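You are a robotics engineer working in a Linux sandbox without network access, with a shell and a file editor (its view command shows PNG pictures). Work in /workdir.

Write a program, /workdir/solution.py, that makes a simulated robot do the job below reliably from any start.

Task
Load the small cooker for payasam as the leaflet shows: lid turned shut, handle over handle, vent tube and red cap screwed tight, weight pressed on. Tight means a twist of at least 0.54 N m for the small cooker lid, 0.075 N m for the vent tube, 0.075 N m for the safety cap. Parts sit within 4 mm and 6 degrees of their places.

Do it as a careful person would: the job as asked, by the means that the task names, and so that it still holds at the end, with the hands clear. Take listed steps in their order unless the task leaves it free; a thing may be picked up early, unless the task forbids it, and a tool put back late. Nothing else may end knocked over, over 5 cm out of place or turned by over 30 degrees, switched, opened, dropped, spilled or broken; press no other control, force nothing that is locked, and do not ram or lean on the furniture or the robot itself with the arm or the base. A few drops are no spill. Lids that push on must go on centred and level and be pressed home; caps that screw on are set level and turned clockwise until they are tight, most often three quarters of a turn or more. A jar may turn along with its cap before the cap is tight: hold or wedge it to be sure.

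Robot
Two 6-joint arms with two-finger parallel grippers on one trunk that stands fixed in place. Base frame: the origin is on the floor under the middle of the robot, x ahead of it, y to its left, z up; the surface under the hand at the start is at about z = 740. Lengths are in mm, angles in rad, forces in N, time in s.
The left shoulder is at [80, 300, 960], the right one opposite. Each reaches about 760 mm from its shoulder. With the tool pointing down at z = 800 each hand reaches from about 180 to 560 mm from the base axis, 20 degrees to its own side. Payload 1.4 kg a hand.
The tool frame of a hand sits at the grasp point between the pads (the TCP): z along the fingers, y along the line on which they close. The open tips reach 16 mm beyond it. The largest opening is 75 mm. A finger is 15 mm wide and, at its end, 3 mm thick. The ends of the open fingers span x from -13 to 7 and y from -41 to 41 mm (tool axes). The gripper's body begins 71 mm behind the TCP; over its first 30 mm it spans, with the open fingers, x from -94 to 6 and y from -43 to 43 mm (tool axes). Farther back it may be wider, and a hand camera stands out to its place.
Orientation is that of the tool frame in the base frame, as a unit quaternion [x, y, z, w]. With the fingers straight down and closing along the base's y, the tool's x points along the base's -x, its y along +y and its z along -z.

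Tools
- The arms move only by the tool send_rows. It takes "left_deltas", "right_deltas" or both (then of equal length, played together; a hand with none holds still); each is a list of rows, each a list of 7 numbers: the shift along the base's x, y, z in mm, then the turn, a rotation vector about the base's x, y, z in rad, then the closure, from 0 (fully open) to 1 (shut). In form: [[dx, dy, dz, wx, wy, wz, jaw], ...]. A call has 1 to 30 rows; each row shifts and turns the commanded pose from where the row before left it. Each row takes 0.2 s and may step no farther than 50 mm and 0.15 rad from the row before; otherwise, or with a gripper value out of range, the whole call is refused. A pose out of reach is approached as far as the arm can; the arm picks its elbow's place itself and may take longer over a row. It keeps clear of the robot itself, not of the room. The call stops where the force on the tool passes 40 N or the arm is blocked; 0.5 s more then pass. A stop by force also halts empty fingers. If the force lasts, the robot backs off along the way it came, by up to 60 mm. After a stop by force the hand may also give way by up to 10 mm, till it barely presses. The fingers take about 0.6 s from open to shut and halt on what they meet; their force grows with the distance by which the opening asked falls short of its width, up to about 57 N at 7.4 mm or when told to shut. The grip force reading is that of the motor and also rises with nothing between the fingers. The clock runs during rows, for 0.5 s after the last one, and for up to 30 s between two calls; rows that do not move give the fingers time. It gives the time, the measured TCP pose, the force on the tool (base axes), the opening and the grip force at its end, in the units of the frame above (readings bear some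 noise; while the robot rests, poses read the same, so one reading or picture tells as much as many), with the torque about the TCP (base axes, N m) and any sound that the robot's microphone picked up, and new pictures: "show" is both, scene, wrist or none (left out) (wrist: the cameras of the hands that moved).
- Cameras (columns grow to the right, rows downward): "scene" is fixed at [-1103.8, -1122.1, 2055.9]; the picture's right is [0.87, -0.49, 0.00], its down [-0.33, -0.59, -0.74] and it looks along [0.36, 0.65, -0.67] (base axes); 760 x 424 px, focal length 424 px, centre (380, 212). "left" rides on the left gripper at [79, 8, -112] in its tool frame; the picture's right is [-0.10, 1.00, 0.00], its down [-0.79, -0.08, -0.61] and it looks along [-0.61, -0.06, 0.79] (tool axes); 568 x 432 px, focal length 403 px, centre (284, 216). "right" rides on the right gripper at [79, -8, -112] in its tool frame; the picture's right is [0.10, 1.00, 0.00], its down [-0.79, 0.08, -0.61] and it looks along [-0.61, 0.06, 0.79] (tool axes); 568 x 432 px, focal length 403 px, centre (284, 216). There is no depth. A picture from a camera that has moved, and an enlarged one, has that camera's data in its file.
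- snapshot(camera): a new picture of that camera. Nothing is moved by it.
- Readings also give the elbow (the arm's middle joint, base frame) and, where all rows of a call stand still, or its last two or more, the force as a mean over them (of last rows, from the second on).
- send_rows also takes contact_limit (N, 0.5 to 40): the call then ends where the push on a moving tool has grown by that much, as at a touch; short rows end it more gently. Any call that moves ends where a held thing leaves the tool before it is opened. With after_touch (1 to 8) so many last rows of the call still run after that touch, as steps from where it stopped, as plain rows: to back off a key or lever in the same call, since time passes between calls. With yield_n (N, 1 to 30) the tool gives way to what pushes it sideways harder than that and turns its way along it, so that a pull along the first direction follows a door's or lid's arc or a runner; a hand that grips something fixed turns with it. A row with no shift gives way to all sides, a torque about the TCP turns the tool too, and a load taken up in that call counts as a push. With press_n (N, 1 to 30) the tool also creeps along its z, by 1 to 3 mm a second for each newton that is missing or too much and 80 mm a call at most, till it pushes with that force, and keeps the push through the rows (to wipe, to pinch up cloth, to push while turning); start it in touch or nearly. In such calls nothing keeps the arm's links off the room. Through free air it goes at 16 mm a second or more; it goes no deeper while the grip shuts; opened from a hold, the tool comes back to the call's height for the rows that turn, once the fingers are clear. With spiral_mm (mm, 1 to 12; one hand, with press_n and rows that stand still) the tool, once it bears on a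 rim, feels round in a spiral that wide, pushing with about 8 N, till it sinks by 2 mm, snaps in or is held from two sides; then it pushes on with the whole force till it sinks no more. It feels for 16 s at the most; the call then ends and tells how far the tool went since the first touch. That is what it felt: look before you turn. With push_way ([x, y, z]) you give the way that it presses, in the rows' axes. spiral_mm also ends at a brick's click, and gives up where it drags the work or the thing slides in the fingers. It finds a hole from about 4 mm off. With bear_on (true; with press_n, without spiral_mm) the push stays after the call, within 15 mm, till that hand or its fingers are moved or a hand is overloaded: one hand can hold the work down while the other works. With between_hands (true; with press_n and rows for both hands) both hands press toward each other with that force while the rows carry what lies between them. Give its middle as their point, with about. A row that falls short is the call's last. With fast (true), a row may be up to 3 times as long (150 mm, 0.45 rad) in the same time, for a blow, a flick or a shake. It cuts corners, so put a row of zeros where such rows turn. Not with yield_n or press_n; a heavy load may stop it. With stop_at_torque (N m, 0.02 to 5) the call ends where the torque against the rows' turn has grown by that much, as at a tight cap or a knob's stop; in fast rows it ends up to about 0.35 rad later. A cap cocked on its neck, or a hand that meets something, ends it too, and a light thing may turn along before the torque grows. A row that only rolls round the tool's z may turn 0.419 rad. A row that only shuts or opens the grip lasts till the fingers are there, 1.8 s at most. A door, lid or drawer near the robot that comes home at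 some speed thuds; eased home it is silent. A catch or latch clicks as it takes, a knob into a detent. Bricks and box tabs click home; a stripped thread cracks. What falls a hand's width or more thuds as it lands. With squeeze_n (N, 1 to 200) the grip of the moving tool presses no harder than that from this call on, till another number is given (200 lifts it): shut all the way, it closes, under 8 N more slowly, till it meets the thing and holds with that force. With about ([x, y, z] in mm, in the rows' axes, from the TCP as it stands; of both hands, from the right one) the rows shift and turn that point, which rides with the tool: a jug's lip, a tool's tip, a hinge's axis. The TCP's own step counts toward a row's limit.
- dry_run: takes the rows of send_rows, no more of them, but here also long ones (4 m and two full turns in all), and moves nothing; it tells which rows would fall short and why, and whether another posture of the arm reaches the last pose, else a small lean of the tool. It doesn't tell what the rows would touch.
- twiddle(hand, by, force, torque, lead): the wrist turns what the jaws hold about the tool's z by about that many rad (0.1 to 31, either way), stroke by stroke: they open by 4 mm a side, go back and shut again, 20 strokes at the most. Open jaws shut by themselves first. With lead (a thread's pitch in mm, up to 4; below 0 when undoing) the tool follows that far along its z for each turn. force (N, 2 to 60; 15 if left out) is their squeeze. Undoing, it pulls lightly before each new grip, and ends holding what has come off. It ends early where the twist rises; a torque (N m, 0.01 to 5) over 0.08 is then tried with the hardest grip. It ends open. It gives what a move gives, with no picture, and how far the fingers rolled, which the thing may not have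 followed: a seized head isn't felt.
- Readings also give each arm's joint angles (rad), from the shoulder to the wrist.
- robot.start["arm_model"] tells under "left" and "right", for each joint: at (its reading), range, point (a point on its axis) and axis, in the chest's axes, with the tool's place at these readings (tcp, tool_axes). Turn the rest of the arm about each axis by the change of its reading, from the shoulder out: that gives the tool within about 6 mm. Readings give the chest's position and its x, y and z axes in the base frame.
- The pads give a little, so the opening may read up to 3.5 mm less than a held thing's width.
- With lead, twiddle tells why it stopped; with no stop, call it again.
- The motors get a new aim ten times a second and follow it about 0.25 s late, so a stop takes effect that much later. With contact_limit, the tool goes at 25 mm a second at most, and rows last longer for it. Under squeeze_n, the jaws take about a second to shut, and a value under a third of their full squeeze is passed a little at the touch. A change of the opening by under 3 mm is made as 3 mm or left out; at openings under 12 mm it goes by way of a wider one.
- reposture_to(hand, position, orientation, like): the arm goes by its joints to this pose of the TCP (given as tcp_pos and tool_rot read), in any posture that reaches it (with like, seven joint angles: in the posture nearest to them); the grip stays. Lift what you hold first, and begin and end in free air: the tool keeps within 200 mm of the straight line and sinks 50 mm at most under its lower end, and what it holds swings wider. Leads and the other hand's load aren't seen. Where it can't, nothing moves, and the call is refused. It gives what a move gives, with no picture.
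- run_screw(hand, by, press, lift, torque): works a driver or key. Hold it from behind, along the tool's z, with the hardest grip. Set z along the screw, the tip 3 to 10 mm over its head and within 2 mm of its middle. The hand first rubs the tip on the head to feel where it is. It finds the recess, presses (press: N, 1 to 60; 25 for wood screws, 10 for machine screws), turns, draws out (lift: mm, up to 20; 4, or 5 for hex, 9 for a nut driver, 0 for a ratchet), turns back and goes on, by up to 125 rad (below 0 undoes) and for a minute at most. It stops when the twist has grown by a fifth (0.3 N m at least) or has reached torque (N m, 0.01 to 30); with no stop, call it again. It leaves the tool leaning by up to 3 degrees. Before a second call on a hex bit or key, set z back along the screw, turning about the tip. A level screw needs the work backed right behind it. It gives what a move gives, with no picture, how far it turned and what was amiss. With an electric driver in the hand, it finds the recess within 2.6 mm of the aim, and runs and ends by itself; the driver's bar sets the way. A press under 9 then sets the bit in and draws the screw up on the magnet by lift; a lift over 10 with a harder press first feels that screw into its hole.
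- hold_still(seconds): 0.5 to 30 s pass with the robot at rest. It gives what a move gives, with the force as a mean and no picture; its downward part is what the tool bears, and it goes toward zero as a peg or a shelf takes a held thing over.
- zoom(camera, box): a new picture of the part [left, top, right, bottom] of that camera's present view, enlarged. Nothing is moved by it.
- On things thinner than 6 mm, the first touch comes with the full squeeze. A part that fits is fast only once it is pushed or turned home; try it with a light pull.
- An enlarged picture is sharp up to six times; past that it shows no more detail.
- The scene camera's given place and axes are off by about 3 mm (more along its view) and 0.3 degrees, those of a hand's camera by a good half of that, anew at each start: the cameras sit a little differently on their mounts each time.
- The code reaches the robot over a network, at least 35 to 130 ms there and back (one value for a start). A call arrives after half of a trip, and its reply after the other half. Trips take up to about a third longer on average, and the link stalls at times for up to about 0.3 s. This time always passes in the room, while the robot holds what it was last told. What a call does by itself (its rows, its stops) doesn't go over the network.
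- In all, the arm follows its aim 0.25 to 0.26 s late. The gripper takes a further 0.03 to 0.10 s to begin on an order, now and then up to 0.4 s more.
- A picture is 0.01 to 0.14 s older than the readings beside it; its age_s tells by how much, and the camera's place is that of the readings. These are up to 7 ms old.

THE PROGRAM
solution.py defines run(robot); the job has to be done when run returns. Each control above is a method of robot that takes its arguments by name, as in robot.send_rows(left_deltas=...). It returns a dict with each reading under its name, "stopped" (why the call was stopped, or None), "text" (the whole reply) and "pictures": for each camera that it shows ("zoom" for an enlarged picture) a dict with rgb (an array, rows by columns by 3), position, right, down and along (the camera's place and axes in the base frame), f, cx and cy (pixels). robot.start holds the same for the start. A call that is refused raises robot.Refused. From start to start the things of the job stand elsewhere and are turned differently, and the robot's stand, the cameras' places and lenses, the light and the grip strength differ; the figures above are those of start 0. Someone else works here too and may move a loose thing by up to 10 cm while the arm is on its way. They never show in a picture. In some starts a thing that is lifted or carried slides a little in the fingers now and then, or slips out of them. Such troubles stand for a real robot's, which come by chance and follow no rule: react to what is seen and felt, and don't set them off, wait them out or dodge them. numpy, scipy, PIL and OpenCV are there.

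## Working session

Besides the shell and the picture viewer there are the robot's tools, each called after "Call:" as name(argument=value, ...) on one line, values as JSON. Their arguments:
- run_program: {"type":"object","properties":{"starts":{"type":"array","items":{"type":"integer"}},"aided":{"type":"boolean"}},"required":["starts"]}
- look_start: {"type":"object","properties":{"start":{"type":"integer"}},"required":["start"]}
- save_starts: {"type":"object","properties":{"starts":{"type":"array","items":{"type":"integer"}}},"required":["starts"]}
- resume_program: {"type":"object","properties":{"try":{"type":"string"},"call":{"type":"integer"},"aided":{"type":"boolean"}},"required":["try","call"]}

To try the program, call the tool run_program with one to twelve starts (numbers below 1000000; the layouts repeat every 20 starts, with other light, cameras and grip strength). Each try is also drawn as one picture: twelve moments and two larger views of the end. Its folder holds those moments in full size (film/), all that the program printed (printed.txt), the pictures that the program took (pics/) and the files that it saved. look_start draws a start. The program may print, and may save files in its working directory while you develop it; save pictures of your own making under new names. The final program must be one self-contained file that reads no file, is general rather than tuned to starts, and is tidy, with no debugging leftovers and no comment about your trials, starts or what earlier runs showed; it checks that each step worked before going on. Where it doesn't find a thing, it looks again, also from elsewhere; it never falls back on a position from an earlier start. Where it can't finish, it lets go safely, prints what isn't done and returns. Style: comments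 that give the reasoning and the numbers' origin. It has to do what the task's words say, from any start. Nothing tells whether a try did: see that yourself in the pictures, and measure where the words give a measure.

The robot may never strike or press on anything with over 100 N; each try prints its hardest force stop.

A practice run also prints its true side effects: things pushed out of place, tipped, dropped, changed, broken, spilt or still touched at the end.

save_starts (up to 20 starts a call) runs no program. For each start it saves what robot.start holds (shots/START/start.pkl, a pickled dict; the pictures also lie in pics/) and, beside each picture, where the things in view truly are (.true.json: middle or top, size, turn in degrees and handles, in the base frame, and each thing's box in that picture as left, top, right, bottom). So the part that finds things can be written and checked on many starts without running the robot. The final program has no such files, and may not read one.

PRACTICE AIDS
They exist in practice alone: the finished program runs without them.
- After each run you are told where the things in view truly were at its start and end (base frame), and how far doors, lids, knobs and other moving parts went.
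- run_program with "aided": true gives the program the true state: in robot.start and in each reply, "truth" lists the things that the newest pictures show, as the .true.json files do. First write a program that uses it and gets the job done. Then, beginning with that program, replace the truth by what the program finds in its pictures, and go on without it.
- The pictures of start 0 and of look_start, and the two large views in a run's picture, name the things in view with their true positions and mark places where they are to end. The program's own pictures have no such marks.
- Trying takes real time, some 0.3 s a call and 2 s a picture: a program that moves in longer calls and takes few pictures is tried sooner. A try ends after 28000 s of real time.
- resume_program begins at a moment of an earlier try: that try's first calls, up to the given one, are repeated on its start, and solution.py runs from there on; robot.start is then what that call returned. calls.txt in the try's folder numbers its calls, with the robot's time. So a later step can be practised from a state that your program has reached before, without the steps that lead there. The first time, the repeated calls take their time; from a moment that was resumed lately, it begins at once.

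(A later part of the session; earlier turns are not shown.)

```bash
cd /workdir && cat src/70_handling.py
```

```text
# ---------------------------------------------------------------- grasps

HOVER = 45.0       # from this far above a grasp the camera sees the part and the fingers touch nothing
FINGERTIP = 16.4
EMPTY = 0.4        # empty fingers shut to 0.0; the thinnest wall reads 0.8 or more


class Grasp:
    """A way to hold a part: the tool's pose G in the part's frame, and the width that the fingers close on.

    The hand may come askew by a turn about the place it grips; closing, it brings the part round.
    """

    def __init__(self, G, width, spare=21.0, squeeze=200, cost=0.0, skew=(0, 0, 0)):
        self.G, self.width, self.opening, self.squeeze, self.cost = G, width, width + spare, squeeze, cost
        self.approach = turned(G, skew, apply(G, UP * 12))


def tilted(tilt, point, beyond):
    """The tool, tilted about its closing axis (degrees), with its fingertips that far beyond a point."""
    return pose(Ry(-tilt * DEG) @ DOWN, point) @ at(0.5, 0, beyond - FINGERTIP)


def pinches(radius, top, depth, width, tilts, leans=(0,), **options):
    """Grasps on a round wall from either side, with the fingers' lowest corner depth below its top."""
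    grasps = []
    for tilt, lean, side in zip(*grid_of(tilts, leans, (1, -1))):
        R = Ry(-tilt * DEG) @ DOWN
        finger = hand_balls(width)[:, :3] @ R.T
        x, _, z = finger[finger[:, 2].argmin()]
        grasps.append(Grasp(pose(R, (3 - x, side * radius, top - depth - z)), width, cost=(tilt + 3 * lean) / 200,
                            skew=(side * lean * DEG, 0, 0), **options))
    return grasps


def handle_grasps(places, height):
    """Grasps across a handle. Those with the camera facing the pot come first."""
    return [Grasp(pose(Rz(turn), (x, 0, height)) @ tilted(tilt, (0, 0, 0), 5.5), 30.0, cost=abs(tilt) / 100 + 0.2 * (turn == 0))
            for x, turn, tilt in zip(*grid_of(places, (0, np.pi), (-30, -15, 0, 10, 20, 30, 42)))]


def top_grasps(part, tips, tilts):
    """Grasps on a small part from above, with the fingertips that high over its underside."""
    return [Grasp(tilted(tilt, (0, 0, tips + 6), 6 - 0.05 * tilt), 2 * part.radius, 16, 20, tilt / 60) for tilt in tilts]


def side_grasps(part, height):
    """Grasps on a lying small part: across it at a height along its axis, or on its two ends."""
    grasps = []
    for beyond, skew in zip(*grid_of((7.4, 4.0, 1.5), (0, 15, -15, 28, -28))):
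        options = dict(spare=14 + 0.5 * abs(skew), squeeze=25, cost=abs(skew) / 40 + ((7.4 - beyond) / 8) ** 2)
        grasps += [Grasp(tilted(angle * side, (0, 0, height), beyond), 2 * part.radius, skew=(skew * DEG, 0, 0), **options)
                   for angle, side in zip(*grid_of(np.arange(45, 136, 7.5), (1, -1)))]
        for side in (1, -1):
            G = pose(Rx(side * np.pi / 2), UP * part.height / 2) @ tilted(0, (0, 0, 0), beyond)
            grasps.append(Grasp(G, part.height, skew=(0, skew * DEG, 0), **options))
    return grasps


class Plan:
    """Which hand takes a part with which grasp, and the tool's poses at the pick and at the place."""

    def __init__(self, part, hand, grasp, pick, place, good):
        self.part, self.hand, self.grasp, self.pick, self.place, self.good = part, hand, grasp, pick, place, good
        self.G = grasp.G  # how the part really hangs in the fingers, once that has been seen

    @property
    def load(self):
        return apply(inv(self.G), self.part.corners)


def best_descent(hand, poses, rise, things, opening, need=0.5, ample=8.0, costs=0.0):
    """The best of the tool poses to come straight down to from rise above, and how good it is."""
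    good = np.full(len(poses), -np.inf)
    sensible = (poses[:, 2, 2] < -0.6) & (np.abs(poses[:, 2, 1]) < 0.45)
    if sensible.any():
        ways = np.stack([raised(poses[sensible], height) for height in np.linspace(0, rise, 2 + int(rise / 60))], 1)
        good[sensible] = merit(hand, ways, things, need, ample, opening=opening)
    good = good - costs
    return poses[good.argmax()], good.max()


def lower(hand, goal):
    """Comes down gently on goal unless something is in the way, and gives how far from it the tool ends.

    It goes in stages, each of which corrects the one before while the joints keep their sense of turning.
    Their friction can pass for a touch of 10 N, so such a stop is followed by a firmer try.
    """
    for height, step in (22, 8), (10, 4), (4, 3), (0, 2):
        stage = raised(goal, height)
        if hand.tool[2, 3] > stage[2, 3] + 3 or height == 0:
            if hand.move(stage, step, contact_limit=10) and hand.move(stage, step, contact_limit=18):
                break
            if hand.tool[2, 3] > stage[2, 3] + 5:
                break
    return norm(gap(hand.tool, goal)[0])


# ---------------------------------------------------------------- picking and placing

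class Handler:
    """Takes parts up and sets them down."""

    def __init__(self, table):
        self.table, self.rig = table, table.rig
        self.held = None       # the plan whose part is in the hand
        self.failed = []       # tool poses at which a grasp has failed

    def plan(self, part, grasps, targets, rise=HOVER, need=0.5, riders=()):
        """The best plan to take a part to one of its target poses, or None.

        targets(hand, grasp) gives a stack of poses for the part and their costs; without it the part
        stays where it is. The hand comes down from rise above and keeps need mm off all other things.
        """
        things, picks, best = self.table.things(part, *riders), [], None
        for hand in self.rig.hands:
            for grasp in grasps:
                poses = part.T @ (at()[None] if part.handled else SPIN) @ grasp.approach
                costs = grasp.cost + sum(0.5 * (np.abs((poses - T)[:, :3] * [20, 20, 20, 1]).max((1, 2)) < 8) for T in self.failed)
                if part.small:  # the fingers have to close level with the table
                    costs = costs + 4 * np.abs(poses[:, 2, 1])
                descent = (HOVER, things, grasp.opening, 0.5) if targets else (rise, things, grasp.opening, need)
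                picks.append((*best_descent(hand, poses, *descent, 4 if part.small else 8, costs), hand, grasp))
        for pick, good, hand, grasp in sorted(picks, key=lambda option: -option[1]):
            if good == -np.inf or (best and good + 2 <= best.good):
                break
            if not targets:
                return Plan(part, hand, grasp, pick, pick, good)
            poses, costs = targets(hand, grasp)
            place, also = best_descent(hand, poses @ grasp.G, rise, things, grasp.width + 8, need, need + 10, costs)
            if good + 2 * also > (best.good if best else -np.inf):
                best = Plan(part, hand, grasp, pick, place, good + 2 * also)
        return best

    def reach_for(self, plan):
        """Goes to the grasp and closes the fingers. It comes down only when two looks in a row agree."""
        hand, part = plan.hand, plan.part
        self.table.park(self.rig.other(hand))
        hand.open_to(plan.grasp.opening)
        self.failed.append(plan.pick)
        self.table.go(hand, raised(plan.pick, HOVER))
        relative, last = inv(part.T) @ plan.pick, None
        for _ in range(4):
            if not self.table.measure(part, hand.look(), 6.0 if last is None else 3.0):
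                break
            plan.pick = part.T @ relative
            if last is not None and norm(plan.pick[:3, 3] - last) < 2.0:
                return self.close_on(plan)
            last = plan.pick[:3, 3]
            hand.move(raised(plan.pick, 24), 10)
            hand.settle(raised(plan.pick, 24), 1.0, 2)
        raise Trouble(f"the {part.name} is not where it was")

    def close_on(self, plan):
        hand, part, grasp = plan.hand, plan.part, plan.grasp
        if lower(hand, plan.pick) > 4:
            raise Trouble(f"the fingers met something beside the {part.name}")
        if not max(EMPTY, grasp.width - 5) < hand.grip(grasp.squeeze) < grasp.width + 4:
            raise Trouble(f"the fingers did not close on the {part.name} as they should")
        self.failed = self.failed[:-1]

    def fetch(self, plan):
        self.reach_for(plan)
        self.held, self.table.carried = plan, plan.part
        plan.hand.move(raised(plan.pick, HOVER), 8)
        self.check_grip()
        if not plan.part.small:
            self.regard(plan.hand.look())

    def check_grip(self):
        if self.held.hand.width < max(EMPTY, self.held.grasp.width - 6):
            raise Trouble(f"the {self.held.part.name} slipped out of the fingers")

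    def regard(self, view):
        """Notes how the held part hangs: it droops from a pinch, and may have slid."""
        plan, part = self.held, self.held.part
        shifts, turns = ((1.5, 1.5, 1.5), (3, 3, 0)) if part.small else ((3, 3, 2), (5, 5, 3))
        for wider in (1, 2.5):
            found = fit(part.shape, [view], view.tool @ inv(plan.G), wider * np.array(shifts), wider * np.array(turns),
                        apply(view.tool, UP * 12), grain=0.25 if part.small else 0.5)
            if borne_out(found, 0.3):
                part.T, plan.G = found.T, inv(found.T) @ view.tool
                return
        raise Trouble(f"the {part.name} does not hang in the fingers as it should")

    def carry(self, hand, goal):
        """Takes a hand, with the part that it may hold, to a tool pose. A pan has to stay level on the way."""
        if self.held is None:
            return self.table.go(hand, goal)
        part = self.held.part
        self.table.go(hand, goal, [part], self.held.load, self.held.G[2, :3] if part.face in ("yellow", "brown") else None)
        self.check_grip()

    def peek(self, hand, near):
        """Measures the cooker from a posture like the tool pose near, so that the arm errs alike in both.

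        Right over the cooker the camera would look past it. So the hand stands back and aside
        until the cooker shows beside the fingers and their load.
        """
        table, cooker, load = self.table, self.table.cooker, self.held.load if self.held else None
        view = View(hand, hand.whole)  # only its geometry is used
        free = view.free.copy()
        if self.held:
            ahead = load[apply(inv(hand.mount), load)[:, 2] > 20]
            cv2.fillPoly(free, [cv2.convexHull(np.round(view.project(apply(view.tool, ahead))).astype(np.int32))], 0)
        back, side, up, yaw = grid_of(np.arange(0, 201, 40.0), np.arange(-150, 151, 50.0), (0, 45, 90), np.arange(-60, 61, 20) * DEG)
        facing = bearing(near[:3, :3] @ hand.mount[:3, 2])
        poses = pose(Rz(yaw) @ near[:3, :3], near[:3, 3] + np.stack([-back, side, up], 1) @ Rz(facing).T)
        rim = apply(cooker.T, ring(87, COOKER_RIM, 12)[:, 0])
        share = sample(free, view.project(apply(view.tool @ inv(poses), rim))).mean(1)
        change = np.abs(hand.joints_for(poses) - hand.joints_for(near))[:, :5].sum(1)
        good = 3 * np.minimum(share, 0.8) - 0.4 * change - norm(poses[:, :3, 3] - near[:3, 3]) / 500
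        best = np.argsort(-good)[:200]
        good = good[best] + 0.5 * merit(hand, poses[best, None], table.things(table.carried), 12, 25, load=load)
        if good.max() == -np.inf:
            raise Trouble("the hand finds no place to look at the cooker from")
        self.carry(hand, poses[best[good.argmax()]])
        view = hand.look()
        if self.held:
            self.regard(view)
        if not table.measure(cooker, view):
            raise Trouble("the cooker is not where it was")

    def set_down(self, goal, slack=8.5):
        """Lowers the held part to a tool pose and lets go."""
        hand, part, grasp = self.held.hand, self.held.part, self.held.grasp
        short = lower(hand, raised(goal, -1.5))
        self.check_grip()
        if short > slack:
            raise Trouble(f"the {part.name} met something on its way down")
        self.release(goal @ inv(grasp.G))

    def release(self, T):
        """Lets go of the held part, which then stands at the pose T."""
        hand, part = self.held.hand, self.held.part
        hand.open_to(hand.width + (16 if part.small or part.handled else 7))
        part.T, self.held, self.table.carried = T, None, None

    def rise(self, hand, height=HOVER):
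        hand.move(raised(hand.tool, 15), 4)
        hand.move(raised(hand.tool, height - 15), 12)

    def free_spot(self, hand, part):
        """A level place with room round it that the hand can reach.

        It lies as nearly as may be 370 mm from the shoulder that is nearest to the cooker: there that arm is most agile.
        """
        table, places = self.table, MAP[::5, ::5].reshape(-1, 3)
        places = places[(np.abs(table.off_trays(places)) > part.radius + 20) & (inside(table.top, places) > part.radius + 30)]
        places = places + UP * table.floor(places)[:, None]
        others = table.things(part, *table.furniture) + FIXTURES[1:]
        room = np.min([distance(thing.solids, thing.T, places + UP * z) for thing in others for z in (10, 95)], 0) - part.radius
        own = SHOULDER[hand.side]
        away = places - (own if part.handled else min(SHOULDER.values(), key=lambda point: norm(point - table.cooker.place)))
        good = (np.minimum(room, 110) - 1000 * (room < 15) - np.abs(norm(away[:, :2]) - 370) - 0.1 * np.abs(away[:, 1])
                - 3 * np.maximum(norm((places - own)[:, :2]) - 500, 0))
        return places[good.argmax()]

    def shift(self, plan):
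        """Carries out a plan that ends on the table."""
        if plan is None:
            raise Trouble("no hand can take the part where it lies")
        part = plan.part
        self.fetch(plan)
        self.carry(plan.hand, raised(plan.place, HOVER))
        self.set_down(plan.place)
        if part.small and part.T[2, 2] > 0.9:
            part.T = pose(p=[*part.place[:2], self.table.floor(part.place)])
        self.rise(plan.hand)

    def bring_closer(self, part, grasps, yaw=None):
        """Sets a part that lies awkwardly down again at a better place, turned toward yaw if that is given."""
        targets, others = {}, self.table.things(part, *self.table.furniture) + FIXTURES[1:]
        for hand in self.rig.hands:
            poses = pose(p=self.free_spot(hand, part)) @ SPIN
            room = np.min([distance(thing.solids, thing.T, apply(poses, part.corners)).min(1) for thing in others], 0)
            turn = 0 if yaw is None else np.abs(wrap(bearing(poses[:, :3, 0]) - yaw))
            targets[hand] = poses, np.where(room > 10, 0.5 * turn, np.inf)
        self.shift(self.plan(part, grasps, lambda hand, grasp: targets[hand]))

    def stand_up(self, part, height):
        """Turns a lying part upright, or failing that lays it down so that it can be stood up next.

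        The hand can tilt by some 45 degrees, once at the pick and once at the place. The part may be
        let go leaning by up to 20 degrees: it would topple only beyond 40.
        """
        spots = {hand: self.free_spot(hand, part) for hand in self.rig.hands}
        leans = np.array([0, 7, 14, 20])

        def upright(hand, grasp):
            side = np.sign(grasp.G[0, 2])
            leaning = [turned(at(), [0, side * lean * DEG, 0], np.array([side * part.radius, 0, 0])) for lean in leans]
            return np.concatenate([pose(p=spots[hand]) @ SPIN @ T for T in leaning]), np.repeat(leans / 60, len(SPIN))

        grasps = side_grasps(part, height)
        square = [grasp for grasp in grasps if grasp.width < part.height and grasp.cost < 0.6 and grasp.G[2, 2] < -0.3]
        plan = self.plan(part, square, upright, 30)
        if plan is None:
            now, spot = part.T, spots[min(self.rig.hands, key=lambda hand: norm(part.place - SHOULDER[hand.side]))]
            poses, costs = [], []
            for yaw in np.arange(0, 360, 40) * DEG:
                part.T = pose(Rz(yaw) @ Ry(np.pi / 2), spot + UP * part.radius) @ at(z=-part.height / 2)
                then = self.plan(part, square, upright, 30)
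                poses.extend(part.T @ SPIN)
                costs.extend([-0.3 * then.good if then else 3.0] * len(SPIN))
            part.T, poses = now, np.array(poses)
            plan = self.plan(part, grasps, lambda hand, grasp: (poses, 1 + np.array(costs) + 4 * np.abs((poses @ grasp.G)[:, 2, 1])), 30)
        self.shift(plan)

    def let_go(self):
        """After trouble: puts back what is still held, and takes the hands up and away."""
        plan = self.held
        if plan and plan.hand.width > EMPTY:
            self.clear_off(plan.hand)
            self.carry(plan.hand, raised(plan.pick, HOVER))
            self.set_down(plan.pick, slack=HOVER)
        if plan:
            plan.part.T = plan.pick @ inv(plan.grasp.G)
        self.held = self.table.carried = None
        for hand in self.rig.hands:
            if hand.jaw == 1:
                hand.open_to(hand.width + 8)
            self.clear_off(hand)

    def clear_off(self, hand):
        """Lifts a hand straight up until it is free of everything."""
        way = raised(hand.tool, np.arange(0, 180, 8.0)[:, None])
        way = way[:1 + int(np.cumprod(hand.margin(way[1:]) > 0).sum())]
        free = clearance(hand, way, self.table.things(self.table.carried), load=self.held.load if self.held else None) > 20
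        hand.follow(way[1:free.argmax() + 1 if free.any() else None])
```

```bash
cd /workdir && cat src/80_steps.py src/90_run.py
```

```text
# ---------------------------------------------------------------- the job

class Layer:
    """How a round part goes into or onto the cooker.

    seat is the height of its underside there, over the cooker's, and within how far off its axis it may
    be left. The gripper's body fits into the pot only if the hand leans inward, and the part with it,
    by lean degrees. wall is where it is pinched: radius, top, depth and thickness. From there its far
    side droops by up to droop mm.
    """

    def __init__(self, seat, within, lean=0, wall=None, droop=0):
        self.seat, self.within, self.lean, self.wall = seat, within, lean, wall
        self.rise = max(30, COOKER_RIM + 15 + droop - seat)

    def grasps(self, tilts, leans=(0,), **options):
        if self.wall:
            return pinches(*self.wall, tilts, leans, **options)
        return [Grasp(tilted(tilt, (0, 0, 20), 7), 19.0, cost=tilt / 200, **options) for tilt in tilts]  # by the knob


PAN_WALL = (53.3, 36, 10.5, 3)
LAYERS = {"grid": Layer(4, 1.8, 13, (58.5, 18, 7.5, 3), 15), "dal pan": Layer(16, 1.8, 7, PAN_WALL, 5),
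          "jaggery pan": Layer(47.5, 2.5, 3, PAN_WALL, 5), "pan cover": Layer(77, 2.5),
          "gasket": Layer(116, 2.5, 0, (77.5, 10.5, 5.5, 13), 20)}
LID_SEAT = 112.0
HANDLE_WAY = 140 * DEG  # the cooker's handle points between the arms, where the left one can bring the lid


class Post:
    """What a small part goes onto: its place x along the lid, and the heights of its tip and of the part's seat.

    shape is that of the post, with its origin at the seat. waist is where the part is held when it lies.
    """

    def __init__(self, x, tip, seat, shape, waist):
        self.x, self.tip, self.seat, self.shape, self.waist = x, tip, seat, shape, waist


STUD = lathe([(10.3, 0), (10.3, 0.5), (4, 0.51), (4, 9)], [(10.3, 0.5), (4, 9)])
SPOUT = lathe([(7, 0), (4, 0.01), (4, 12), (2.7, 14)], [(7, 0), (2.7, 14), (1.3, 14)])
POSTS = {"vent tube": Post(0, STUD_TOP, 41, STUD, 9), "red cap": Post(OUTER_STUD, STUD_TOP, 41, STUD, 8),
         "weight": Post(0, 73, 59, SPOUT, 14)}
TIPS = 2.5               # the fingertips end this high over a small part's underside
FULL_THREAD = 1150 * DEG  # 4 mm of thread at a pitch of 1.25 mm


def strain(places):
    """How far the arms have to stretch to a cooker at the places. The right one needs more in hand, for the screws."""
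    return np.maximum(norm((places - SHOULDER["left"])[..., :2]) - 100, norm((places - SHOULDER["right"])[..., :2]))


class Job:
    """The steps of the job. Each can be begun again after trouble, and returns only when it sees its work done."""

    def __init__(self, robot):
        self.rig = Rig(robot)
        self.table = Table(self.rig)
        self.handler = Handler(self.table)
        self.cooker, *self.layers, self.lid, self.vent, self.cap, self.weight = self.table.parts

    # ------------------------------------------------------------ the cooker's place

    def station(self):
        """The best place that the cooker can slide to between the trays."""
        table, cooker = self.table, self.cooker
        places = cooker.place + np.stack(grid_of(np.arange(-250, 101, 5.0), np.arange(-150, 151, 5.0), 0), 1)
        way = cooker.place + (places - cooker.place) * np.linspace(0.2, 1, 5)[:, None, None]
        others = table.things(cooker, *table.loaded, *table.furniture)
        room = np.min([table.off_trays(way)] + [distance(thing.solids, thing.T, way + UP * 10) - 10 for thing in others], (0, 1))
        # The pot's radius is 78 mm. It stays wholly on the table, its handle clear of the robot.
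        free = (room > min(88, table.off_trays(cooker.place))) & (inside(table.top, places) > 80) & (places[:, 0] > 335)
        places = np.vstack([places[free], cooker.place])
        return places[(strain(places) + 0.15 * norm(places - cooker.place)).argmin()]

    def draw_near(self):
        """Slides the cooker by its handle to where both arms can work on it, and gives a view of it there."""
        table, handler, cooker = self.table, self.handler, self.cooker
        for _ in range(4):
            view = table.locate(cooker)
            goal = pose(Rz(HANDLE_WAY), self.station())
            turned_well = self.lid in table.loaded or abs(wrap(cooker.yaw - HANDLE_WAY)) < 15 * DEG
            if turned_well and strain(cooker.place) < max(410, strain(goal[:3, 3]) + 30) and cooker.place[0] > 310:
                return view
            way = line(pose(Rz(cooker.yaw), cooker.place), goal, 8.0, 0.04)
            others = table.things(cooker, *table.loaded)

            def ends(hand, grasp):
                """As far along the way as this hand and grasp get."""
                count = int(np.cumprod(merit(hand, (way @ grasp.G)[:, None], others, 5, opening=grasp.opening) > -np.inf).sum())
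                return way[max(count, 1) - 1][None], 3 * (1 - count / len(way)) if count else np.inf

            plan = handler.plan(cooker, handle_grasps((115, 140, 165), 102 if self.lid in table.loaded else 92), ends, riders=table.loaded)
            if plan is None:
                raise Trouble("no hand can take the cooker's handle")
            end = plan.place @ inv(plan.grasp.G)
            handler.reach_for(plan)
            start = pose(Rz(cooker.yaw), cooker.place)
            stopped = plan.hand.follow(line(start, end, 8.0, 0.04) @ inv(start) @ plan.hand.tool)
            table.put(cooker, plan.hand.tool @ inv(plan.pick) @ start)
            table.put(cooker, pose(Rz(cooker.yaw), [*cooker.place[:2], TABLE]))
            plan.hand.open_to(plan.grasp.opening)
            handler.rise(plan.hand)
            if stopped:
                raise Trouble("the cooker would not slide")
        raise Trouble("the cooker does not come to a good place")

    # ------------------------------------------------------------ grid, pans, cover and gasket

    def aim(self, part):
        """Where a layer's underside belongs. It nests in the layer below, so it goes halfway to that one's axis."""
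        aim = self.cooker.place + UP * LAYERS[part.name].seat
        index = self.layers.index(part)
        return aim + (0.5 * (self.layers[index - 1].place - aim) * [1, 1, 0] if 0 < index < 4 else 0)

    def put_in(self, part):
        """Takes a layer from the table to its seat."""
        handler, layer = self.handler, LAYERS[part.name]

        def seats(hand, grasp):
            side = np.sign(grasp.G[1, 3])
            return pose(p=self.aim(part)) @ SPIN @ turned(at(), [side * layer.lean * DEG, 0, 0], np.array([0, -side * 50.0, 0])), 0.0

        plan = handler.plan(part, layer.grasps((0, 10, 15, 20, 25, 30)), seats, layer.rise, need=-1)
        if plan is None:
            return handler.bring_closer(part, layer.grasps((0, 15, 30, 38, 45)))
        hand, relative = plan.hand, plan.place[:3, 3] - self.cooker.place
        handler.fetch(plan)
        handler.peek(hand, raised(plan.place, layer.rise))
        # The part droops from the pinch, but comes round again as its far side lands.
        meant, hanging = plan.place @ inv(plan.grasp.G), plan.place @ inv(plan.G)
        landed = turned(hanging, rotvec(swing(hanging[:3, 2], meant[:3, 2])), apply(plan.place, UP * 12))
        goal = pose(plan.place[:3, :3], self.cooker.place + relative - (landed - meant)[:3, 3])
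        handler.carry(hand, raised(goal, layer.rise))
        hand.settle(raised(goal, layer.rise), 1.0, 2)
        handler.set_down(goal)
        part.T = pose(p=self.aim(part))
        handler.rise(hand, layer.rise + 10)

    def inspect(self, part, view):
        """Notes a layer's pose in a view into the cooker, and tells whether it is there at all."""
        guess = pose(p=self.cooker.place + UP * LAYERS[part.name].seat)
        top = UP * part.circles[0][1]
        found = fit(part.shape, [view], guess, (4, 4, 2), (2, 2, 0), apply(guess, top), hidden_by([self.cooker]))
        there = borne_out(found) and (not part.face or face_of(view, apply(found.T, top - UP * 6)) == part.face)
        if there:
            part.T = found.T
        return there

    def nudge(self, part):
        """Slides a layer that sits off its place there, holding it lightly.

        The hand does not get down to the grid's wall, so the grid is dragged with the shut fingers' tips.
        """
        handler, layer = self.handler, LAYERS[part.name]
        way = (self.aim(part) - part.place) * [1, 1, 0]
        if part.face == "holed":
            grasps = [Grasp(tilted(tilt, (x, 0, 11), 0), 0, 0, cost=abs(x) / 100) for x, tilt in zip(*grid_of((-30, -15, 0, 15, 30), (10, 18, 26)))]
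        else:
            grasps = layer.grasps((0, 15, 25), (0, 6, 12, 18), spare=10, squeeze=10)
        plan = handler.plan(part, grasps, None, layer.rise, need=-1)
        if plan is None:
            raise Trouble(f"the {part.name} sits off its place and no hand can get at it")
        hand, relative = plan.hand, plan.pick[:3, 3] - self.cooker.place
        self.table.park(self.rig.other(hand))
        hand.open_to(plan.grasp.opening)
        handler.peek(hand, raised(plan.pick, layer.rise))
        plan.pick = pose(plan.pick[:3, :3], self.cooker.place + relative)
        handler.carry(hand, raised(plan.pick, layer.rise))
        hand.settle(raised(plan.pick, layer.rise), 1.0, 2)
        if plan.grasp.width:
            handler.failed.append(plan.pick)
            handler.close_on(plan)
        else:
            lower(hand, plan.pick)
            hand.sink(3)  # about 6 N
        hand.settle(shifted(hand.tool, way), 0.6, 4)
        if plan.grasp.width:
            hand.open_to(hand.width + 7)
        handler.rise(hand, layer.rise + 10)

    def load(self, part):
        """Gets a layer into its place. The longer that takes, the nearer to the task's 4 mm it is let be."""
        nudges = 0
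        for _ in range(8):
            if not self.inspect(part, self.draw_near()):
                self.table.locate(part)
                self.put_in(part)
                continue
            off = norm((part.place - self.aim(part))[:2])
            level = angle_between(part.T[:3, 2], UP) < 3 * DEG
            if level and off < min(3.5, LAYERS[part.name].within + 0.5 * nudges):
                self.table.loaded.append(part)
                return
            self.nudge(part)
            nudges += 1
        raise Trouble(f"the {part.name} does not come to sit right")

    # ------------------------------------------------------------ the lid

    def lid_seat(self, turn):
        return pose(Rz(self.cooker.yaw + turn), self.cooker.place + UP * LID_SEAT)

    def see_lid(self):
        """Looks whether the lid lies on the cooker, and if so notes how both are turned. Tells whether it is seated."""
        table, cooker, lid = self.table, self.cooker, self.lid
        view, was_on = table.look_over(cooker), lid in table.loaded
        for _ in range(2):
            guess = lid.T if was_on else self.lid_seat(ARROW)
            found = fit(lid.shape, [view], guess, (5, 5, 4), (3, 3, 5), apply(guess, UP * LID_EDGE))
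            if borne_out(found, handle=True) or not was_on:
                break
            view = table.locate(lid)
        if not borne_out(found, handle=True):
            table.loaded = [part for part in table.loaded if part is not lid]
            return False
        if not was_on:
            table.loaded.append(lid)
        seated = angle_between(found.T[:3, 2], UP) < 1.8 * DEG and found.place[2] < TABLE + LID_SEAT + 3
        if seated:
            # The lid's skirt centres it on the cooker, of which only the handle still shows.
            table.put(cooker, pose(Rz(cooker.yaw), [*found.place[:2], TABLE]))
            handle = fit(lambda eye: handle_outline(eye, 90, 85, 100), [view], cooker.T, (0.5, 0.5, 1), (0, 0, 6),
                         hidden=hidden_by([Thing("lid", lid.solids, found.T)]))
            if handle.support > FOUND and handle.count > 15:
                table.put(cooker, pose(Rz(bearing(handle.T[:3, 0])), cooker.place))
        lid.T = self.lid_seat(bearing(found.T[:3, 0]) - cooker.yaw) if seated else found.T
        return seated

    def put_lid_on(self):
        """Sets the lid on level with its arrow over the cooker's handle, where its lugs pass the cooker's."""
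        table, handler, lid = self.table, self.handler, self.lid
        if lid not in table.loaded:
            self.draw_near()
            table.locate(lid)
        plan = handler.plan(lid, handle_grasps((112, 125), 10), lambda hand, grasp: (self.lid_seat(ARROW)[None], 0.0), 40)
        if plan is None:
            return handler.bring_closer(lid, handle_grasps((112, 135), 10), HANDLE_WAY + ARROW)
        table.loaded = [part for part in table.loaded if part is not lid]
        handler.fetch(plan)
        handler.peek(plan.hand, raised(plan.place, 60))
        goal = self.lid_seat(ARROW) @ plan.G
        handler.carry(plan.hand, raised(goal, 35))
        plan.hand.settle(raised(goal, 35), 1.0, 2)
        handler.set_down(goal, 14)
        lid.T = self.lid_seat(ARROW)
        handler.rise(plan.hand)

    def swing_lid(self):
        """Pushes the lid's handle most of the way round. Loose fingers can't tilt the lid, as a grip could."""
        table, handler, lid = self.table, self.handler, self.lid
        end = self.lid_seat(4 * DEG)
        plan = handler.plan(lid, handle_grasps((140, 160), 13), lambda hand, grasp: (end[None], 0.0))
        if plan is None:
            raise Trouble("no hand can reach the lid's handle")
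        hand = plan.hand
        table.park(self.rig.other(hand))
        hand.open_to(plan.grasp.opening)
        table.go(hand, raised(plan.pick, HOVER))
        if not table.measure(lid, hand.look()) or lower(hand, lid.T @ plan.grasp.G) > 4:
            raise Trouble("the fingers don't get round the lid's handle")
        hand.open_to(34)
        hand.follow(line(lid.T, self.lid_seat(4 * DEG), turn=0.025) @ plan.grasp.G)
        lid.T = self.lid_seat(6 * DEG)
        hand.open_to(plan.grasp.opening)
        handler.rise(hand)

    def tighten_lid(self):
        """Squeezes the two handles into line, and then the lid against its stop. Tells whether it met that.

        For the second squeeze the fingers lean by 12 degrees, so that one bears on the lid's handle alone and
        the other on the cooker's. 10 N at 125 mm from the axis is a twist of 1.25 N m, twice what is asked.
        """
        table, handler, cooker, lid = self.table, self.handler, self.cooker, self.lid
        apart, hinge = wrap(lid.yaw - cooker.yaw), np.array([125, 0, 107.0])
        grasps = [Grasp(pose(Rz(turn), hinge) @ tilted(tilt, (0, 0, 0), 22), 30, 45, cost=abs(tilt - 10) / 60 + 0.2 * (turn == 0))
                  for turn, tilt in zip(*grid_of((0, np.pi), (-20, -5, 10, 25)))]
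        leaning = turned(at(), [12 * DEG, 0, 0], hinge)
        both = Part("handles", cooker.solids, cooker.shape, cooker.circles)
        both.T = pose(Rz(cooker.yaw + apart / 2), cooker.place)
        plan = handler.plan(both, grasps, lambda hand, grasp: ((both.T @ leaning)[None], 0.0), 60, riders=[cooker, *table.loaded])
        if plan is None:
            raise Trouble("no hand can reach round both handles")
        hand = plan.hand
        table.park(self.rig.other(hand))
        hand.open_to(FULL_OPENING)
        table.go(hand, raised(plan.pick, 65))
        if not table.measure(lid, hand.look()):
            raise Trouble("the cooker is not where it was")
        between = pose(Rz(cooker.yaw + apart / 2), cooker.place)
        if lower(hand, between @ plan.grasp.G) > 5:
            raise Trouble("the fingers don't get round both handles")
        in_line = hand.grip(16)
        hand.open_to(54)
        hand.move(between @ leaning @ plan.grasp.G, 5)
        hand.settle(between @ leaning @ plan.grasp.G, 1.0, 2)
        at_stop = hand.grip(10)
        hand.open_to(56)
        hand.move(between @ plan.grasp.G, 5)
        table.put(cooker, between)
        lid.T = self.lid_seat(0)
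        handler.rise(hand, 70)
        # The handles are 30 mm wide. Slanted across both they measure 37 mm, or 32 if the lid slid on.
        return in_line < 34 and 34 < at_stop < 41

    def close_lid(self):
        tight = False
        for _ in range(10):
            seated = self.see_lid()
            apart = abs(wrap(self.lid.yaw - self.cooker.yaw))
            if seated and tight and apart < 3 * DEG:
                return
            if not seated:
                self.put_lid_on()
            elif apart > 13 * DEG:
                self.swing_lid()
            tight = seated and apart <= 13 * DEG and self.tighten_lid()
        raise Trouble("the lid does not turn shut")

    # ------------------------------------------------------------ vent tube, cap and weight

    def seat(self, part):
        post = POSTS[part.name]
        return apply(self.lid.T, [post.x, 0, post.seat])

    def sweep(self, hand, part, grasp):
        """The longest run of tool poses, 5 degrees apart and clockwise, that hold a part on its post with a grasp."""
        seat = self.seat(part)
        poses = pose(Rz(bearing(seat - SHOULDER[hand.side]) - np.arange(-130, 131, 5) * DEG), seat) @ grasp.G
        good = (hand.margin(raised(poses, 5)) > 0.07) & (clearance(hand, poses, self.table.things(part), 38) > -1.5)
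        run = max((k[good[k]] for k in np.split(np.arange(len(good)), np.nonzero(~good)[0])), key=len)
        # It has to begin where the hand can come down from above.
        return poses[run[np.cumsum(hand.margin(raised(poses[run], HOVER)) > 0.04) > 0]]

    def on_post(self, part, view):
        """The fit of a small part on its post, or None."""
        guess = pose(p=self.seat(part) + UP * 3)
        close = view.hand.zoom(apply(guess, UP * part.height / 2), 32)
        found = fit(part.shape, [close], guess, (1.5, 1.5, 4), (3, 3, 0), grain=0.25)
        return found if borne_out(found) else None

    def slip_on(self, part):
        """Takes an upright part and slips it over its post. Gives the plan by which it is still held, or None."""
        table, handler, post = self.table, self.handler, POSTS[part.name]

        def starts(hand, grasp):
            """A screw is set on with the wrist wound back. The tool is tilted only where it would not reach otherwise."""
            poses = self.sweep(hand, part, grasp)
            to_go = np.arange(len(poses), 0, -1) * 5 * DEG
            if len(poses) < 12:
                return at()[None], np.inf
            return poses @ inv(grasp.G), 0.0 if part is self.weight else 0.3 * np.maximum(220 * DEG - to_go, 0)

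        plan = handler.plan(part, top_grasps(part, TIPS, (0, 10, 20, 30)), starts, need=-2)
        if plan is None:
            return handler.bring_closer(part, top_grasps(part, TIPS, (0, 15, 30, 42)))
        hand, hover = plan.hand, UP * (post.tip - post.seat + 2.5 * part.radius)  # from there the post's tip shows
        yaw = (plan.place @ inv(plan.grasp.G))[:3, :3]
        handler.fetch(plan)
        handler.carry(hand, shifted(plan.place, hover))
        for _ in range(4):
            hand.settle(pose(yaw, self.seat(part) + hover) @ plan.grasp.G, 1.0, 2)
            if not table.measure(self.lid, hand.look()):
                raise Trouble("the cooker is not where it was")
            close = hand.zoom(self.seat(part) + 0.75 * hover, 32)
            handler.regard(close)
            found = fit(post.shape, [close], pose(p=self.seat(part)), (2, 2, 0.3), hidden=hidden_by([part]), grain=0.25)
            if not borne_out(found):
                raise Trouble(f"the place for the {part.name} does not show")
            upright = swing(part.T[:3, 2], UP) @ part.T[:3, :3]
            over = pose(upright, found.place + UP * (post.tip - post.seat + 2)) @ plan.G
            # The hole leaves 1 mm of play and lets the part sink 5 mm; failing that, it is sought round about.
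            for offset in (np.zeros(3), *(1.5 * heading(np.arange(3) * 2.1 + _))):
                lower(hand, shifted(over, offset))
                hand.settle(shifted(over, offset), 0.6, 3)
                hand.sink(7)
                if hand.tool[2, 3] < over[2, 3] - 4.6:
                    handler.check_grip()
                    return plan
                hand.sink(-10)
        raise Trouble(f"the {part.name} does not find its place")

    def bring(self, part):
        """Gets a small part from wherever it lies onto its post. Gives the plan by which it is still held."""
        for _ in range(6):
            self.table.locate(part)
            if part.T[2, 2] < 0.9:
                self.handler.stand_up(part, POSTS[part.name].waist)
                continue
            plan = self.slip_on(part)
            if plan:
                return plan
        raise Trouble(f"the {part.name} can't be brought to its place")

    def twist(self, hand, part, angle):
        """Turns the hand clockwise about the part's post, lets go and rolls back."""
        start, count = hand.tool, int(angle / (8 * DEG)) + 1
        way = [turned(start, -UP * angle * k / count, self.seat(part)) for k in range(1, count + 1)]
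        hand.follow([*way, way[-1]], stop_at_torque=0.45)
        torque = hand.read("ft_torque")[2]
        hand.open_to(2 * part.radius + 18)
        done = int(norm(gap(start, hand.tool)[1]) / angle * count) if angle < np.pi else count
        hand.follow([*way[:done][::-2], start, start])
        return torque

    def screw_on(self, part):
        """Screws the vent tube or the cap on, stroke by stroke.

        Held with 8 N, the part slips in the fingers once it is tight. Then a short stroke with a hard grip
        has to turn the whole cooker along, which takes about 0.25 N m: three times the twist that is asked.
        """
        table, handler, lid = self.table, self.handler, self.lid
        found, wound = self.on_post(part, self.draw_near()), 0.0
        if found and found.place[2] < self.seat(part)[2] + 6.5:
            options = [(hand, grasp) for hand in self.rig.hands for grasp in top_grasps(part, TIPS, (0, 10, 20, 30))]
            hand, grasp = max(options, key=lambda option: len(self.sweep(option[0], part, option[1])) - 30 * option[1].cost)
            table.park(self.rig.other(hand))
            hand.open_to(2 * part.radius + 18)
            part.T = found.T
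            table.go(hand, raised(self.sweep(hand, part, grasp)[0], HOVER))
            if not table.measure(lid, hand.look()) or lower(hand, raised(self.sweep(hand, part, grasp)[0], 2)) > 4:
                raise Trouble(f"the fingers don't get round the {part.name}")
        else:
            plan = self.bring(part)
            hand, grasp = plan.hand, plan.grasp
            way = self.sweep(hand, part, grasp)
            wound = min(40, len(way) - 1 - np.abs(way - hand.tool)[:, :3, :3].sum((1, 2)).argmin()) * 5 * DEG
            hand.sink(2)
            handler.held, table.carried = None, None
            self.twist(hand, part, wound)
            hand.sink(-2)
        tested = None
        for _ in range(24):
            view = hand.look()
            if not table.measure(lid, view):
                raise Trouble("the cooker is not where it was")
            found = self.on_post(part, view)
            if found is None:
                raise Trouble(f"the {part.name} is no longer on its stud")
            part.T, height = pose(p=self.seat(part)), found.place[2] - self.seat(part)[2]
            if tested is not None and wrap(tested - lid.yaw) > 10 * DEG and height < 2.5:
                table.loaded.append(part)
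                return handler.rise(hand, 60)
            test = tested is None and wound > FULL_THREAD
            way = raised(self.sweep(hand, part, grasp), np.clip(height, 0, 4))
            hand.settle(way[0], 0.8, 3)
            if abs(hand.grip(200 if test else 8) - 2 * part.radius) > 4:
                raise Trouble(f"the fingers did not close on the {part.name} as they should")
            angle = 30 * DEG if test else min(200, 5 * len(way) - 5) * DEG
            tested, wound = lid.yaw if test else None, wound + angle
            self.twist(hand, part, angle)
        raise Trouble(f"the {part.name} does not get tight")

    def press_on(self, part):
        """Presses the weight onto the vent tube. Such a fit takes up to 25 N."""
        table, handler = self.table, self.handler
        self.draw_near()
        hand = self.bring(part).hand
        hand.grip()
        hand.send(hand.rest(12), press_n=30, push_way=[0, 0, -1])
        hand.send(hand.rest(2))
        handler.release(pose(p=self.seat(part)))
        view = hand.look()
        table.measure(self.lid, view)
        self.on_post(part, view)
        handler.rise(hand, 60)


# ---------------------------------------------------------------- the run

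def attempt(job, step, *arguments):
    """Does a step. After trouble it lets go and begins the step again, which starts with a fresh look."""
    for tries_left in range(5, -1, -1):
        try:
            return step(*arguments)
        except (Trouble, job.rig.robot.Refused) as trouble:
            print(f"Trouble: {trouble}.")
            job.handler.let_go()
            if not tries_left:
                raise


def run(robot):
    job = Job(robot)
    steps = [("find the parts", job.table.survey),
             *((f"put the {part.name} in place", job.load, part) for part in job.layers),
             ("turn the lid shut", job.close_lid),
             ("screw on the vent tube", job.screw_on, job.vent),
             ("screw on the red cap", job.screw_on, job.cap),
             ("press on the weight", job.press_on, job.weight),
             ("take the hands clear", job.table.park, *job.rig.hands)]
    try:
        while steps:
            attempt(job, *steps[0][1:])
            steps.pop(0)
        print("Done.")
    except (Trouble, robot.Refused):
        print("Not done: " + "; ".join(step[0] for step in steps) + ".")
```

```bash
cd /workdir && cat src/20_arm.py src/50_parts.py
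```

```text
# ---------------------------------------------------------------- the arms

# Link lengths and joint ranges as robot.start["arm_model"] gives them. The six angles are
# counted alike for both arms: yaw, shoulder, elbow, wrist pitch, wrist swing, roll.
SHOULDER = {"left": np.array([60.0, 300.0, 960.0]), "right": np.array([60.0, -300.0, 960.0])}
UPPER_ARM, FOREARM, WRIST, ELBOW_ZERO = 264.0, 252.3, 73.9, 0.240
WRIST_IN_TOOL = np.array([-44.0, 0.0, -166.4])
Q_MIN = np.array([-2.58, -1.535, 0.035, -1.535, -1.535, -2.059])
Q_MAX = np.array([2.58, 2.059, 3.054, 1.535, 1.535, 2.059])
FULL_OPENING = 75.0


def links(side, q):
    """Places of the elbow, the wrist's pitch joint and the wrist's centre."""
    yaw, shoulder, elbow, wrist = np.moveaxis(q[..., :4, None], -2, 0)
    out = heading(yaw[..., 0])
    points = [SHOULDER[side] + 20 * out]
    for length, lean in (UPPER_ARM, shoulder), (FOREARM, shoulder + elbow - ELBOW_ZERO), (WRIST, shoulder + elbow + wrist):
        points.append(points[-1] + length * (np.sin(lean) * out + np.cos(lean) * UP))
    return points[1:]


def forward(side, q):
    """Tool pose at the joint angles q."""
    R = Rz(q[..., 0]) @ Ry(q[..., 1:4].sum(-1) - np.pi) @ Rx(q[..., 4]) @ Rz(q[..., 5]) @ DOWN
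    return pose(R, links(side, q)[2] - R @ WRIST_IN_TOOL)


def inverse(side, T):
    """Joint angles for a tool pose. Beyond the reach the elbow angle comes out negative."""
    wrist = T[..., :3, :3] @ WRIST_IN_TOOL + T[..., :3, 3] - SHOULDER[side]
    yaw = bearing(wrist)
    M = Rz(-yaw) @ T[..., :3, :3]
    side_swing = np.arcsin(np.clip(M[..., 1, 2], -1, 1))
    pitch = np.arctan2(-M[..., 0, 2], -M[..., 2, 2])
    roll = bearing((Rx(-side_swing) @ Ry(-pitch) @ M @ DOWN)[..., 0])
    out = norm(wrist[..., :2]) + WRIST * np.sin(pitch) - 20
    up = wrist[..., 2] + WRIST * np.cos(pitch)
    cosine = (out ** 2 + up ** 2 - UPPER_ARM ** 2 - FOREARM ** 2) / (2 * UPPER_ARM * FOREARM)
    bend = np.arccos(np.clip(cosine, -1, 1))
    shoulder = np.arctan2(out, up) - np.arctan2(FOREARM * np.sin(bend), UPPER_ARM + FOREARM * np.cos(bend))
    elbow = bend + ELBOW_ZERO
    return np.stack([yaw, shoulder, np.where(cosine < 0.99, elbow, -cosine),
                     pitch + np.pi - shoulder - elbow, side_swing, roll], -1)


def sag(q):
    """How far shoulder and wrist give under the arm's own weight (fitted to camera poses)."""
    give, pitch = np.zeros_like(q), np.sin(q[..., 1:4].sum(-1))
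    reach = UPPER_ARM * np.sin(q[..., 1]) + FOREARM * np.sin(q[..., 1] + q[..., 2] - ELBOW_ZERO) + WRIST * pitch
    give[..., 1], give[..., 3], give[..., 4] = 0.67 * reach / 400, 0.84 * pitch, -0.76 * np.sin(q[..., 4])
    return give * DEG


def camera_mount(side):
    """The hand camera's nominal pose in the tool frame (from the task's figures)."""
    s = 1 if side == "left" else -1
    u, _, v = np.linalg.svd([[-0.097 * s, -0.7872, -0.609], [0.9953, -0.077 * s, -0.0595 * s],
                             [0, -0.6118, 0.791]])
    return pose(u @ v, [79, 8 * s, -112.3])


class Hand:
    """One arm. Its callers deal in true poses; the errors of the readings are undone here."""

    def __init__(self, rig, side):
        self.rig, self.side = rig, side
        self.offsets = np.zeros(6)   # true joint angles less those read
        self.stand = np.eye(4)       # how the whole arm is tilted and shifted against its readings
        self.drift = 0.0             # the share of that in height which was found after the calibration
        self.mount = camera_mount(side)
        self.jaw = 0.0
        self.whole = None            # the newest picture that is not enlarged

    def read(self, name):
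        return np.array(self.rig.reply[f"{self.side}_{name}"], float)

    @property
    def width(self):
        return float(self.read("gripper_width"))

    @property
    def force(self):
        return self.read("contact_force")

    @property
    def read_pose(self):
        return pose(Rotation.from_quat(self.read("tool_rot")).as_matrix(), self.read("tcp_pos"))

    @property
    def joints(self):
        return inverse(self.side, self.read_pose)

    @property
    def tool(self):
        return self.tool_at(self.joints)

    def tool_at(self, q):
        return self.stand @ forward(self.side, q + self.offsets + sag(q))

    def correct_height(self, error):
        """Takes note that the tool is that much lower than reckoned. In all that is never over 7 mm."""
        change = np.clip(self.drift - error, -7, 7) - self.drift
        self.drift, self.stand = self.drift + change, raised(self.stand, change)

    def joints_for(self, T):
        q = inverse(self.side, inv(self.stand) @ T) - self.offsets
        return q - sag(q)

    def margin(self, T):
        """Least distance (rad) of a joint from its stop at the pose T; negative if out of reach.

        A nearly straight elbow is as bad as a stop, so 125 mm of reach in hand count as one radian.
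        """
        q = self.joints_for(T)
        in_hand = (UPPER_ARM + FOREARM) * (1 - np.cos((q[..., 2] - ELBOW_ZERO) / 2))
        return np.minimum(np.minimum(q - Q_MIN, Q_MAX - q).min(-1), in_hand / 125)

    def rows(self, path):
        """Rows that lead from the present readings through the true poses of path.

        They add to the robot's last aim, so each call makes up for what friction left over from the one before.
        """
        rows, last = [], self.read_pose
        for T in path:
            for step in line(last, forward(self.side, self.joints_for(T)), 48.0, 0.145):
                rows.append([*np.concatenate(gap(last, step)).tolist(), self.jaw])
                last = step
        return rows

    def send(self, rows, **options):
        """Plays rows; gives the reason why they were cut short, or None."""
        for k in range(0, len(rows), 30):
            reply = self.rig.call("send_rows", **{self.side + "_deltas": rows[k:k + 30]}, **options)
            if reply["stopped"] or "out of reach" in reply["text"]:
                return reply["stopped"] or "out of reach"
        return None

    def rest(self, rows=1):
        return [[0.0] * 6 + [self.jaw]] * rows

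    def follow(self, path, **options):
        return self.send(self.rows(path), **options)

    def move(self, T, step=30.0, **options):
        """A straight move. A last row at rest lets the lagging arm arrive before it is read."""
        return self.follow([*line(self.tool, T, step), T], **options)

    def settle(self, T, within=0.6, tries=3):
        """Friction leaves the arm a millimetre or two off its aim: nudge it until it reads right."""
        for _ in range(tries):
            d, w = gap(self.tool, T)
            if norm(d) < within and norm(w) < within * DEG:
                break
            self.move(T)
        return norm(gap(self.tool, T)[0])

    def sink(self, depth):
        """Lowers the aim by depth, whatever is in the way, and gives how far the tool has followed."""
        before, count = self.tool[2, 3], int(abs(depth) / 2) + 1
        self.send([[0, 0, -depth / count, 0, 0, 0, self.jaw]] * count + self.rest())
        return before - self.tool[2, 3]

    def open_to(self, width):
        self.jaw = float(np.clip(1 - width / FULL_OPENING, 0, 1))
        self.send(self.rest())

    def grip(self, force=200):
        self.jaw = 1.0
        self.send(self.rest(3), squeeze_n=force)
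        return self.width

    def look(self):
        """A picture after a row at rest, so that the arm has stopped creeping and the readings go with it."""
        self.send(self.rest(), show="wrist")
        self.whole = self.rig.reply["pictures"][self.side]
        return View(self, self.whole)

    def zoom(self, centre, radius):
        """An enlarged view of a ball in space; six times is as far as the detail goes."""
        local = apply(inv(self.tool @ self.mount), centre)
        whole = self.whole
        rows, columns = whole["rgb"].shape[:2]
        half = np.clip(whole["f"] * radius / local[2], rows / 12, rows / 2) * np.array([columns / rows, 1])
        middle = np.clip(whole["f"] * local[:2] / local[2] + [whole["cx"], whole["cy"]], half, [columns, rows] - half)
        box = [int(round(v)) for v in (*(middle - half), *(middle + half))]
        return View(self, self.rig.robot.zoom(camera=self.side, box=box)["pictures"]["zoom"])


class Rig:
    """The robot with its newest readings."""

    def __init__(self, robot):
        self.robot, self.reply = robot, robot.start
        self.left, self.right = Hand(self, "left"), Hand(self, "right")
        self.hands = (self.left, self.right)

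    def call(self, control, **arguments):
        self.reply = getattr(self.robot, control)(**arguments)
        return self.reply

    def other(self, hand):
        return self.right if hand is self.left else self.left


# ---------------------------------------------------------------- the parts
# All sizes were measured in calibrated pictures of the parts. Handles point along a part's own x.

COOKER_BORE, COOKER_RIM = 75.0, 122.0
LID_EDGE, STUD_TOP, BOSS_TOP, OUTER_STUD = 17.7, 50.0, 41.5, -52.0
ARROW = 30 * DEG  # the lid's arrow lies this far clockwise of its handle


def handle_outline(eye, root, bottom, top, rounding=3.5):
    """The two long outlines of a handle: a waisted bar with rounded corners."""
    x = np.arange(root + 4, 180, 3.0)
    half = np.interp(x, (root, 130, 180), (15.0, 11.0, 13.0))
    sides = []
    for s in (1, -1):
        outward = unit(s * np.array([0, eye[2] - top, s * 12 - eye[1]]))
        height = top - rounding if outward[2] > 0 else bottom + rounding
        points = np.stack([x, s * (half - rounding), np.full(len(x), height)], 1) + rounding * outward
        sides.append(np.stack([points, unit(np.gradient(points, axis=0))], 1))
    return np.concatenate(sides)


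def cooker_shape(eye):
    flange = ring(86.5, COOKER_RIM, 4.0)
    from_lug = np.abs(bearing(flange[:, 0]) / DEG % 60 - 30)
    flange[from_lug < 10, 0, :2] *= 89 / 86.5
    return np.concatenate([ring(COOKER_BORE, COOKER_RIM, 4.0), flange[np.abs(from_lug - 10) > 1.5],
                           handle_outline(eye, 78, 85, 100)])


def lid_shape(eye):
    arrow = apply(pose(Rz(-ARROW)), [[92.4, 0, 17.7], [81, 6.9, 20.8], [81, -6.9, 20.8], [92.4, 0, 17.7]])
    return np.concatenate([ring(93.2, LID_EDGE, 4.0), handle_outline(eye, 94, 3, 17), polyline(arrow, 1.5),
                           *(ring(radius, z, 2.0, (x, 0)) for x in (0, OUTER_STUD)
                             for radius, z in ((10.5, BOSS_TOP), (4, STUD_TOP)))])


def rims(*circles):
    edges = np.concatenate([ring(radius, z, 3.0) for radius, z in circles])
    return lambda eye: edges


def lathe(profile, creases):
    """The shape of a solid turned part: the outline of its profile (radius, z) and the circles at its creases."""
    radii, heights = np.array(profile, float).T
    circles = np.concatenate([ring(radius, z, 1.2) for radius, z in creases])
    z = np.arange(0.4, heights[-1], 0.8)
    r = np.interp(z, heights, radii)
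    slope = (np.interp(z + 0.01, heights, radii) - r) / 0.01

    def shape(eye):
        # The outline runs where the surface's normal is square to the line of sight.
        cosine = (r + slope * (eye[2] - z)) / max(norm(eye[:2]), 1e-6)
        on = np.abs(cosine) < 0.98
        edges = [circles]
        for s in (1, -1):
            out = heading(bearing(eye) + s * np.arccos(cosine[on]))
            edges.append(np.stack([out * r[on, None] + UP * z[on, None], unit(out * slope[on, None] + UP)], 1))
        edges = np.concatenate(edges)
        ray = edges[:, :1] + unit(eye - edges[:, :1]) * np.geomspace(0.6, 40, 24)[:, None]
        inside = norm(ray[..., :2]) < np.interp(ray[..., 2], heights, radii, -1, -1) - 0.15
        return edges[~inside.any(1)]
    return shape


class Part(Thing):
    """A thing of the job. circles are the rims (radius, z) by which a large part is told from above."""

    def __init__(self, name, solids, shape=None, circles=(), face=None):
        super().__init__(name, solids)
        self.shape, self.circles, self.face = shape or rims(*circles), circles, face
        self.height, self.radius = self.corners[:, 2].max(), solids[0].outer
        self.small, self.handled = not circles, self.corners[:, 0].max() > 100

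    @property
    def middle(self):
        return apply(self.T, UP * (self.height / 2 if self.small else self.circles[0][1]))


def make_parts():
    def pan(name, face):
        return Part(name, [Ring(52, 54.5, 4, 36), Ring(0, 54, 0, 24)], circles=[(53.9, 36), (51.4, 36)], face=face)

    def stud(x):
        return [Ring(0, 10, 0, BOSS_TOP, x), Ring(0, 4, 0, STUD_TOP, x)]

    return (
        Part("cooker", [Ring(COOKER_BORE, 89, 118, COOKER_RIM), Ring(COOKER_BORE, 78, 0, COOKER_RIM), Ring(0, 78, 0, 4),
                        Box((78, 190), (-15, 15), (85, 100)), Box((-105, -78), (-25, 25), (85, 102))],
             cooker_shape, [(COOKER_BORE, COOKER_RIM), (87, COOKER_RIM)]),
        Part("grid", [Ring(57, 60, 8, 18), Ring(0, 60, 7, 11), Ring(0, 52, 0, 8)],
             circles=[(60.5, 18), (57.5, 18)], face="holed"),
        pan("dal pan", "yellow"),
        pan("jaggery pan", "brown"),
        Part("pan cover", [Ring(0, 56, 0, 10), Ring(0, 30, 0, 12), Ring(0, 10, 12, 26)],
             rims((56.7, 9), (9.9, 23.6)), [(56.7, 9)], face="plain"),
        Part("gasket", [Ring(70, 85, 5, 10.5), Ring(70, 73, 0, 5)], rims((85.1, 10.5), (70.1, 10.5), (70.3, 0)),
             [(85, 10.5), (70, 10.5)]),
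        Part("lid", [Ring(0, 93, 0, 18), Ring(0, 75, 0, 28), Ring(0, 45, 0, 36), *stud(0), *stud(OUTER_STUD),
                     Box((93, 190), (-15, 15), (3, 17))], lid_shape, [(93, LID_EDGE)], "plain"),
        Part("vent tube", [Ring(0, 10, 0, 13), Ring(0, 7, 13, 18), Ring(0, 4, 18, 32)],
             lathe([(10, 0), (10, 13), (7, 14.2), (7, 18), (4, 18.01), (4, 30), (2.7, 32)],
                   [(10, 0), (5, 0), (10, 13), (7, 14.2), (7, 18), (2.7, 32), (1.3, 32)])),
        Part("red cap", [Ring(0, 10, 0, 15)], lathe([(10, 0), (10, 12.5), (9, 15)], [(10, 0), (9, 15)]), face="red"),
        Part("weight", [Ring(0, 12.5, 0, 21), Ring(0, 11.4, 21, 35)],
             lathe([(12.5, 0), (12.5, 19.3), (12, 20.5), (10.8, 21), (6.3, 21.01), (11.4, 26), (11.4, 32.3), (10.6, 34.1),
                    (8.8, 34.9)], [(12.5, 0), (11.2, 21), (11.4, 26), (9.2, 34.9)])))
```

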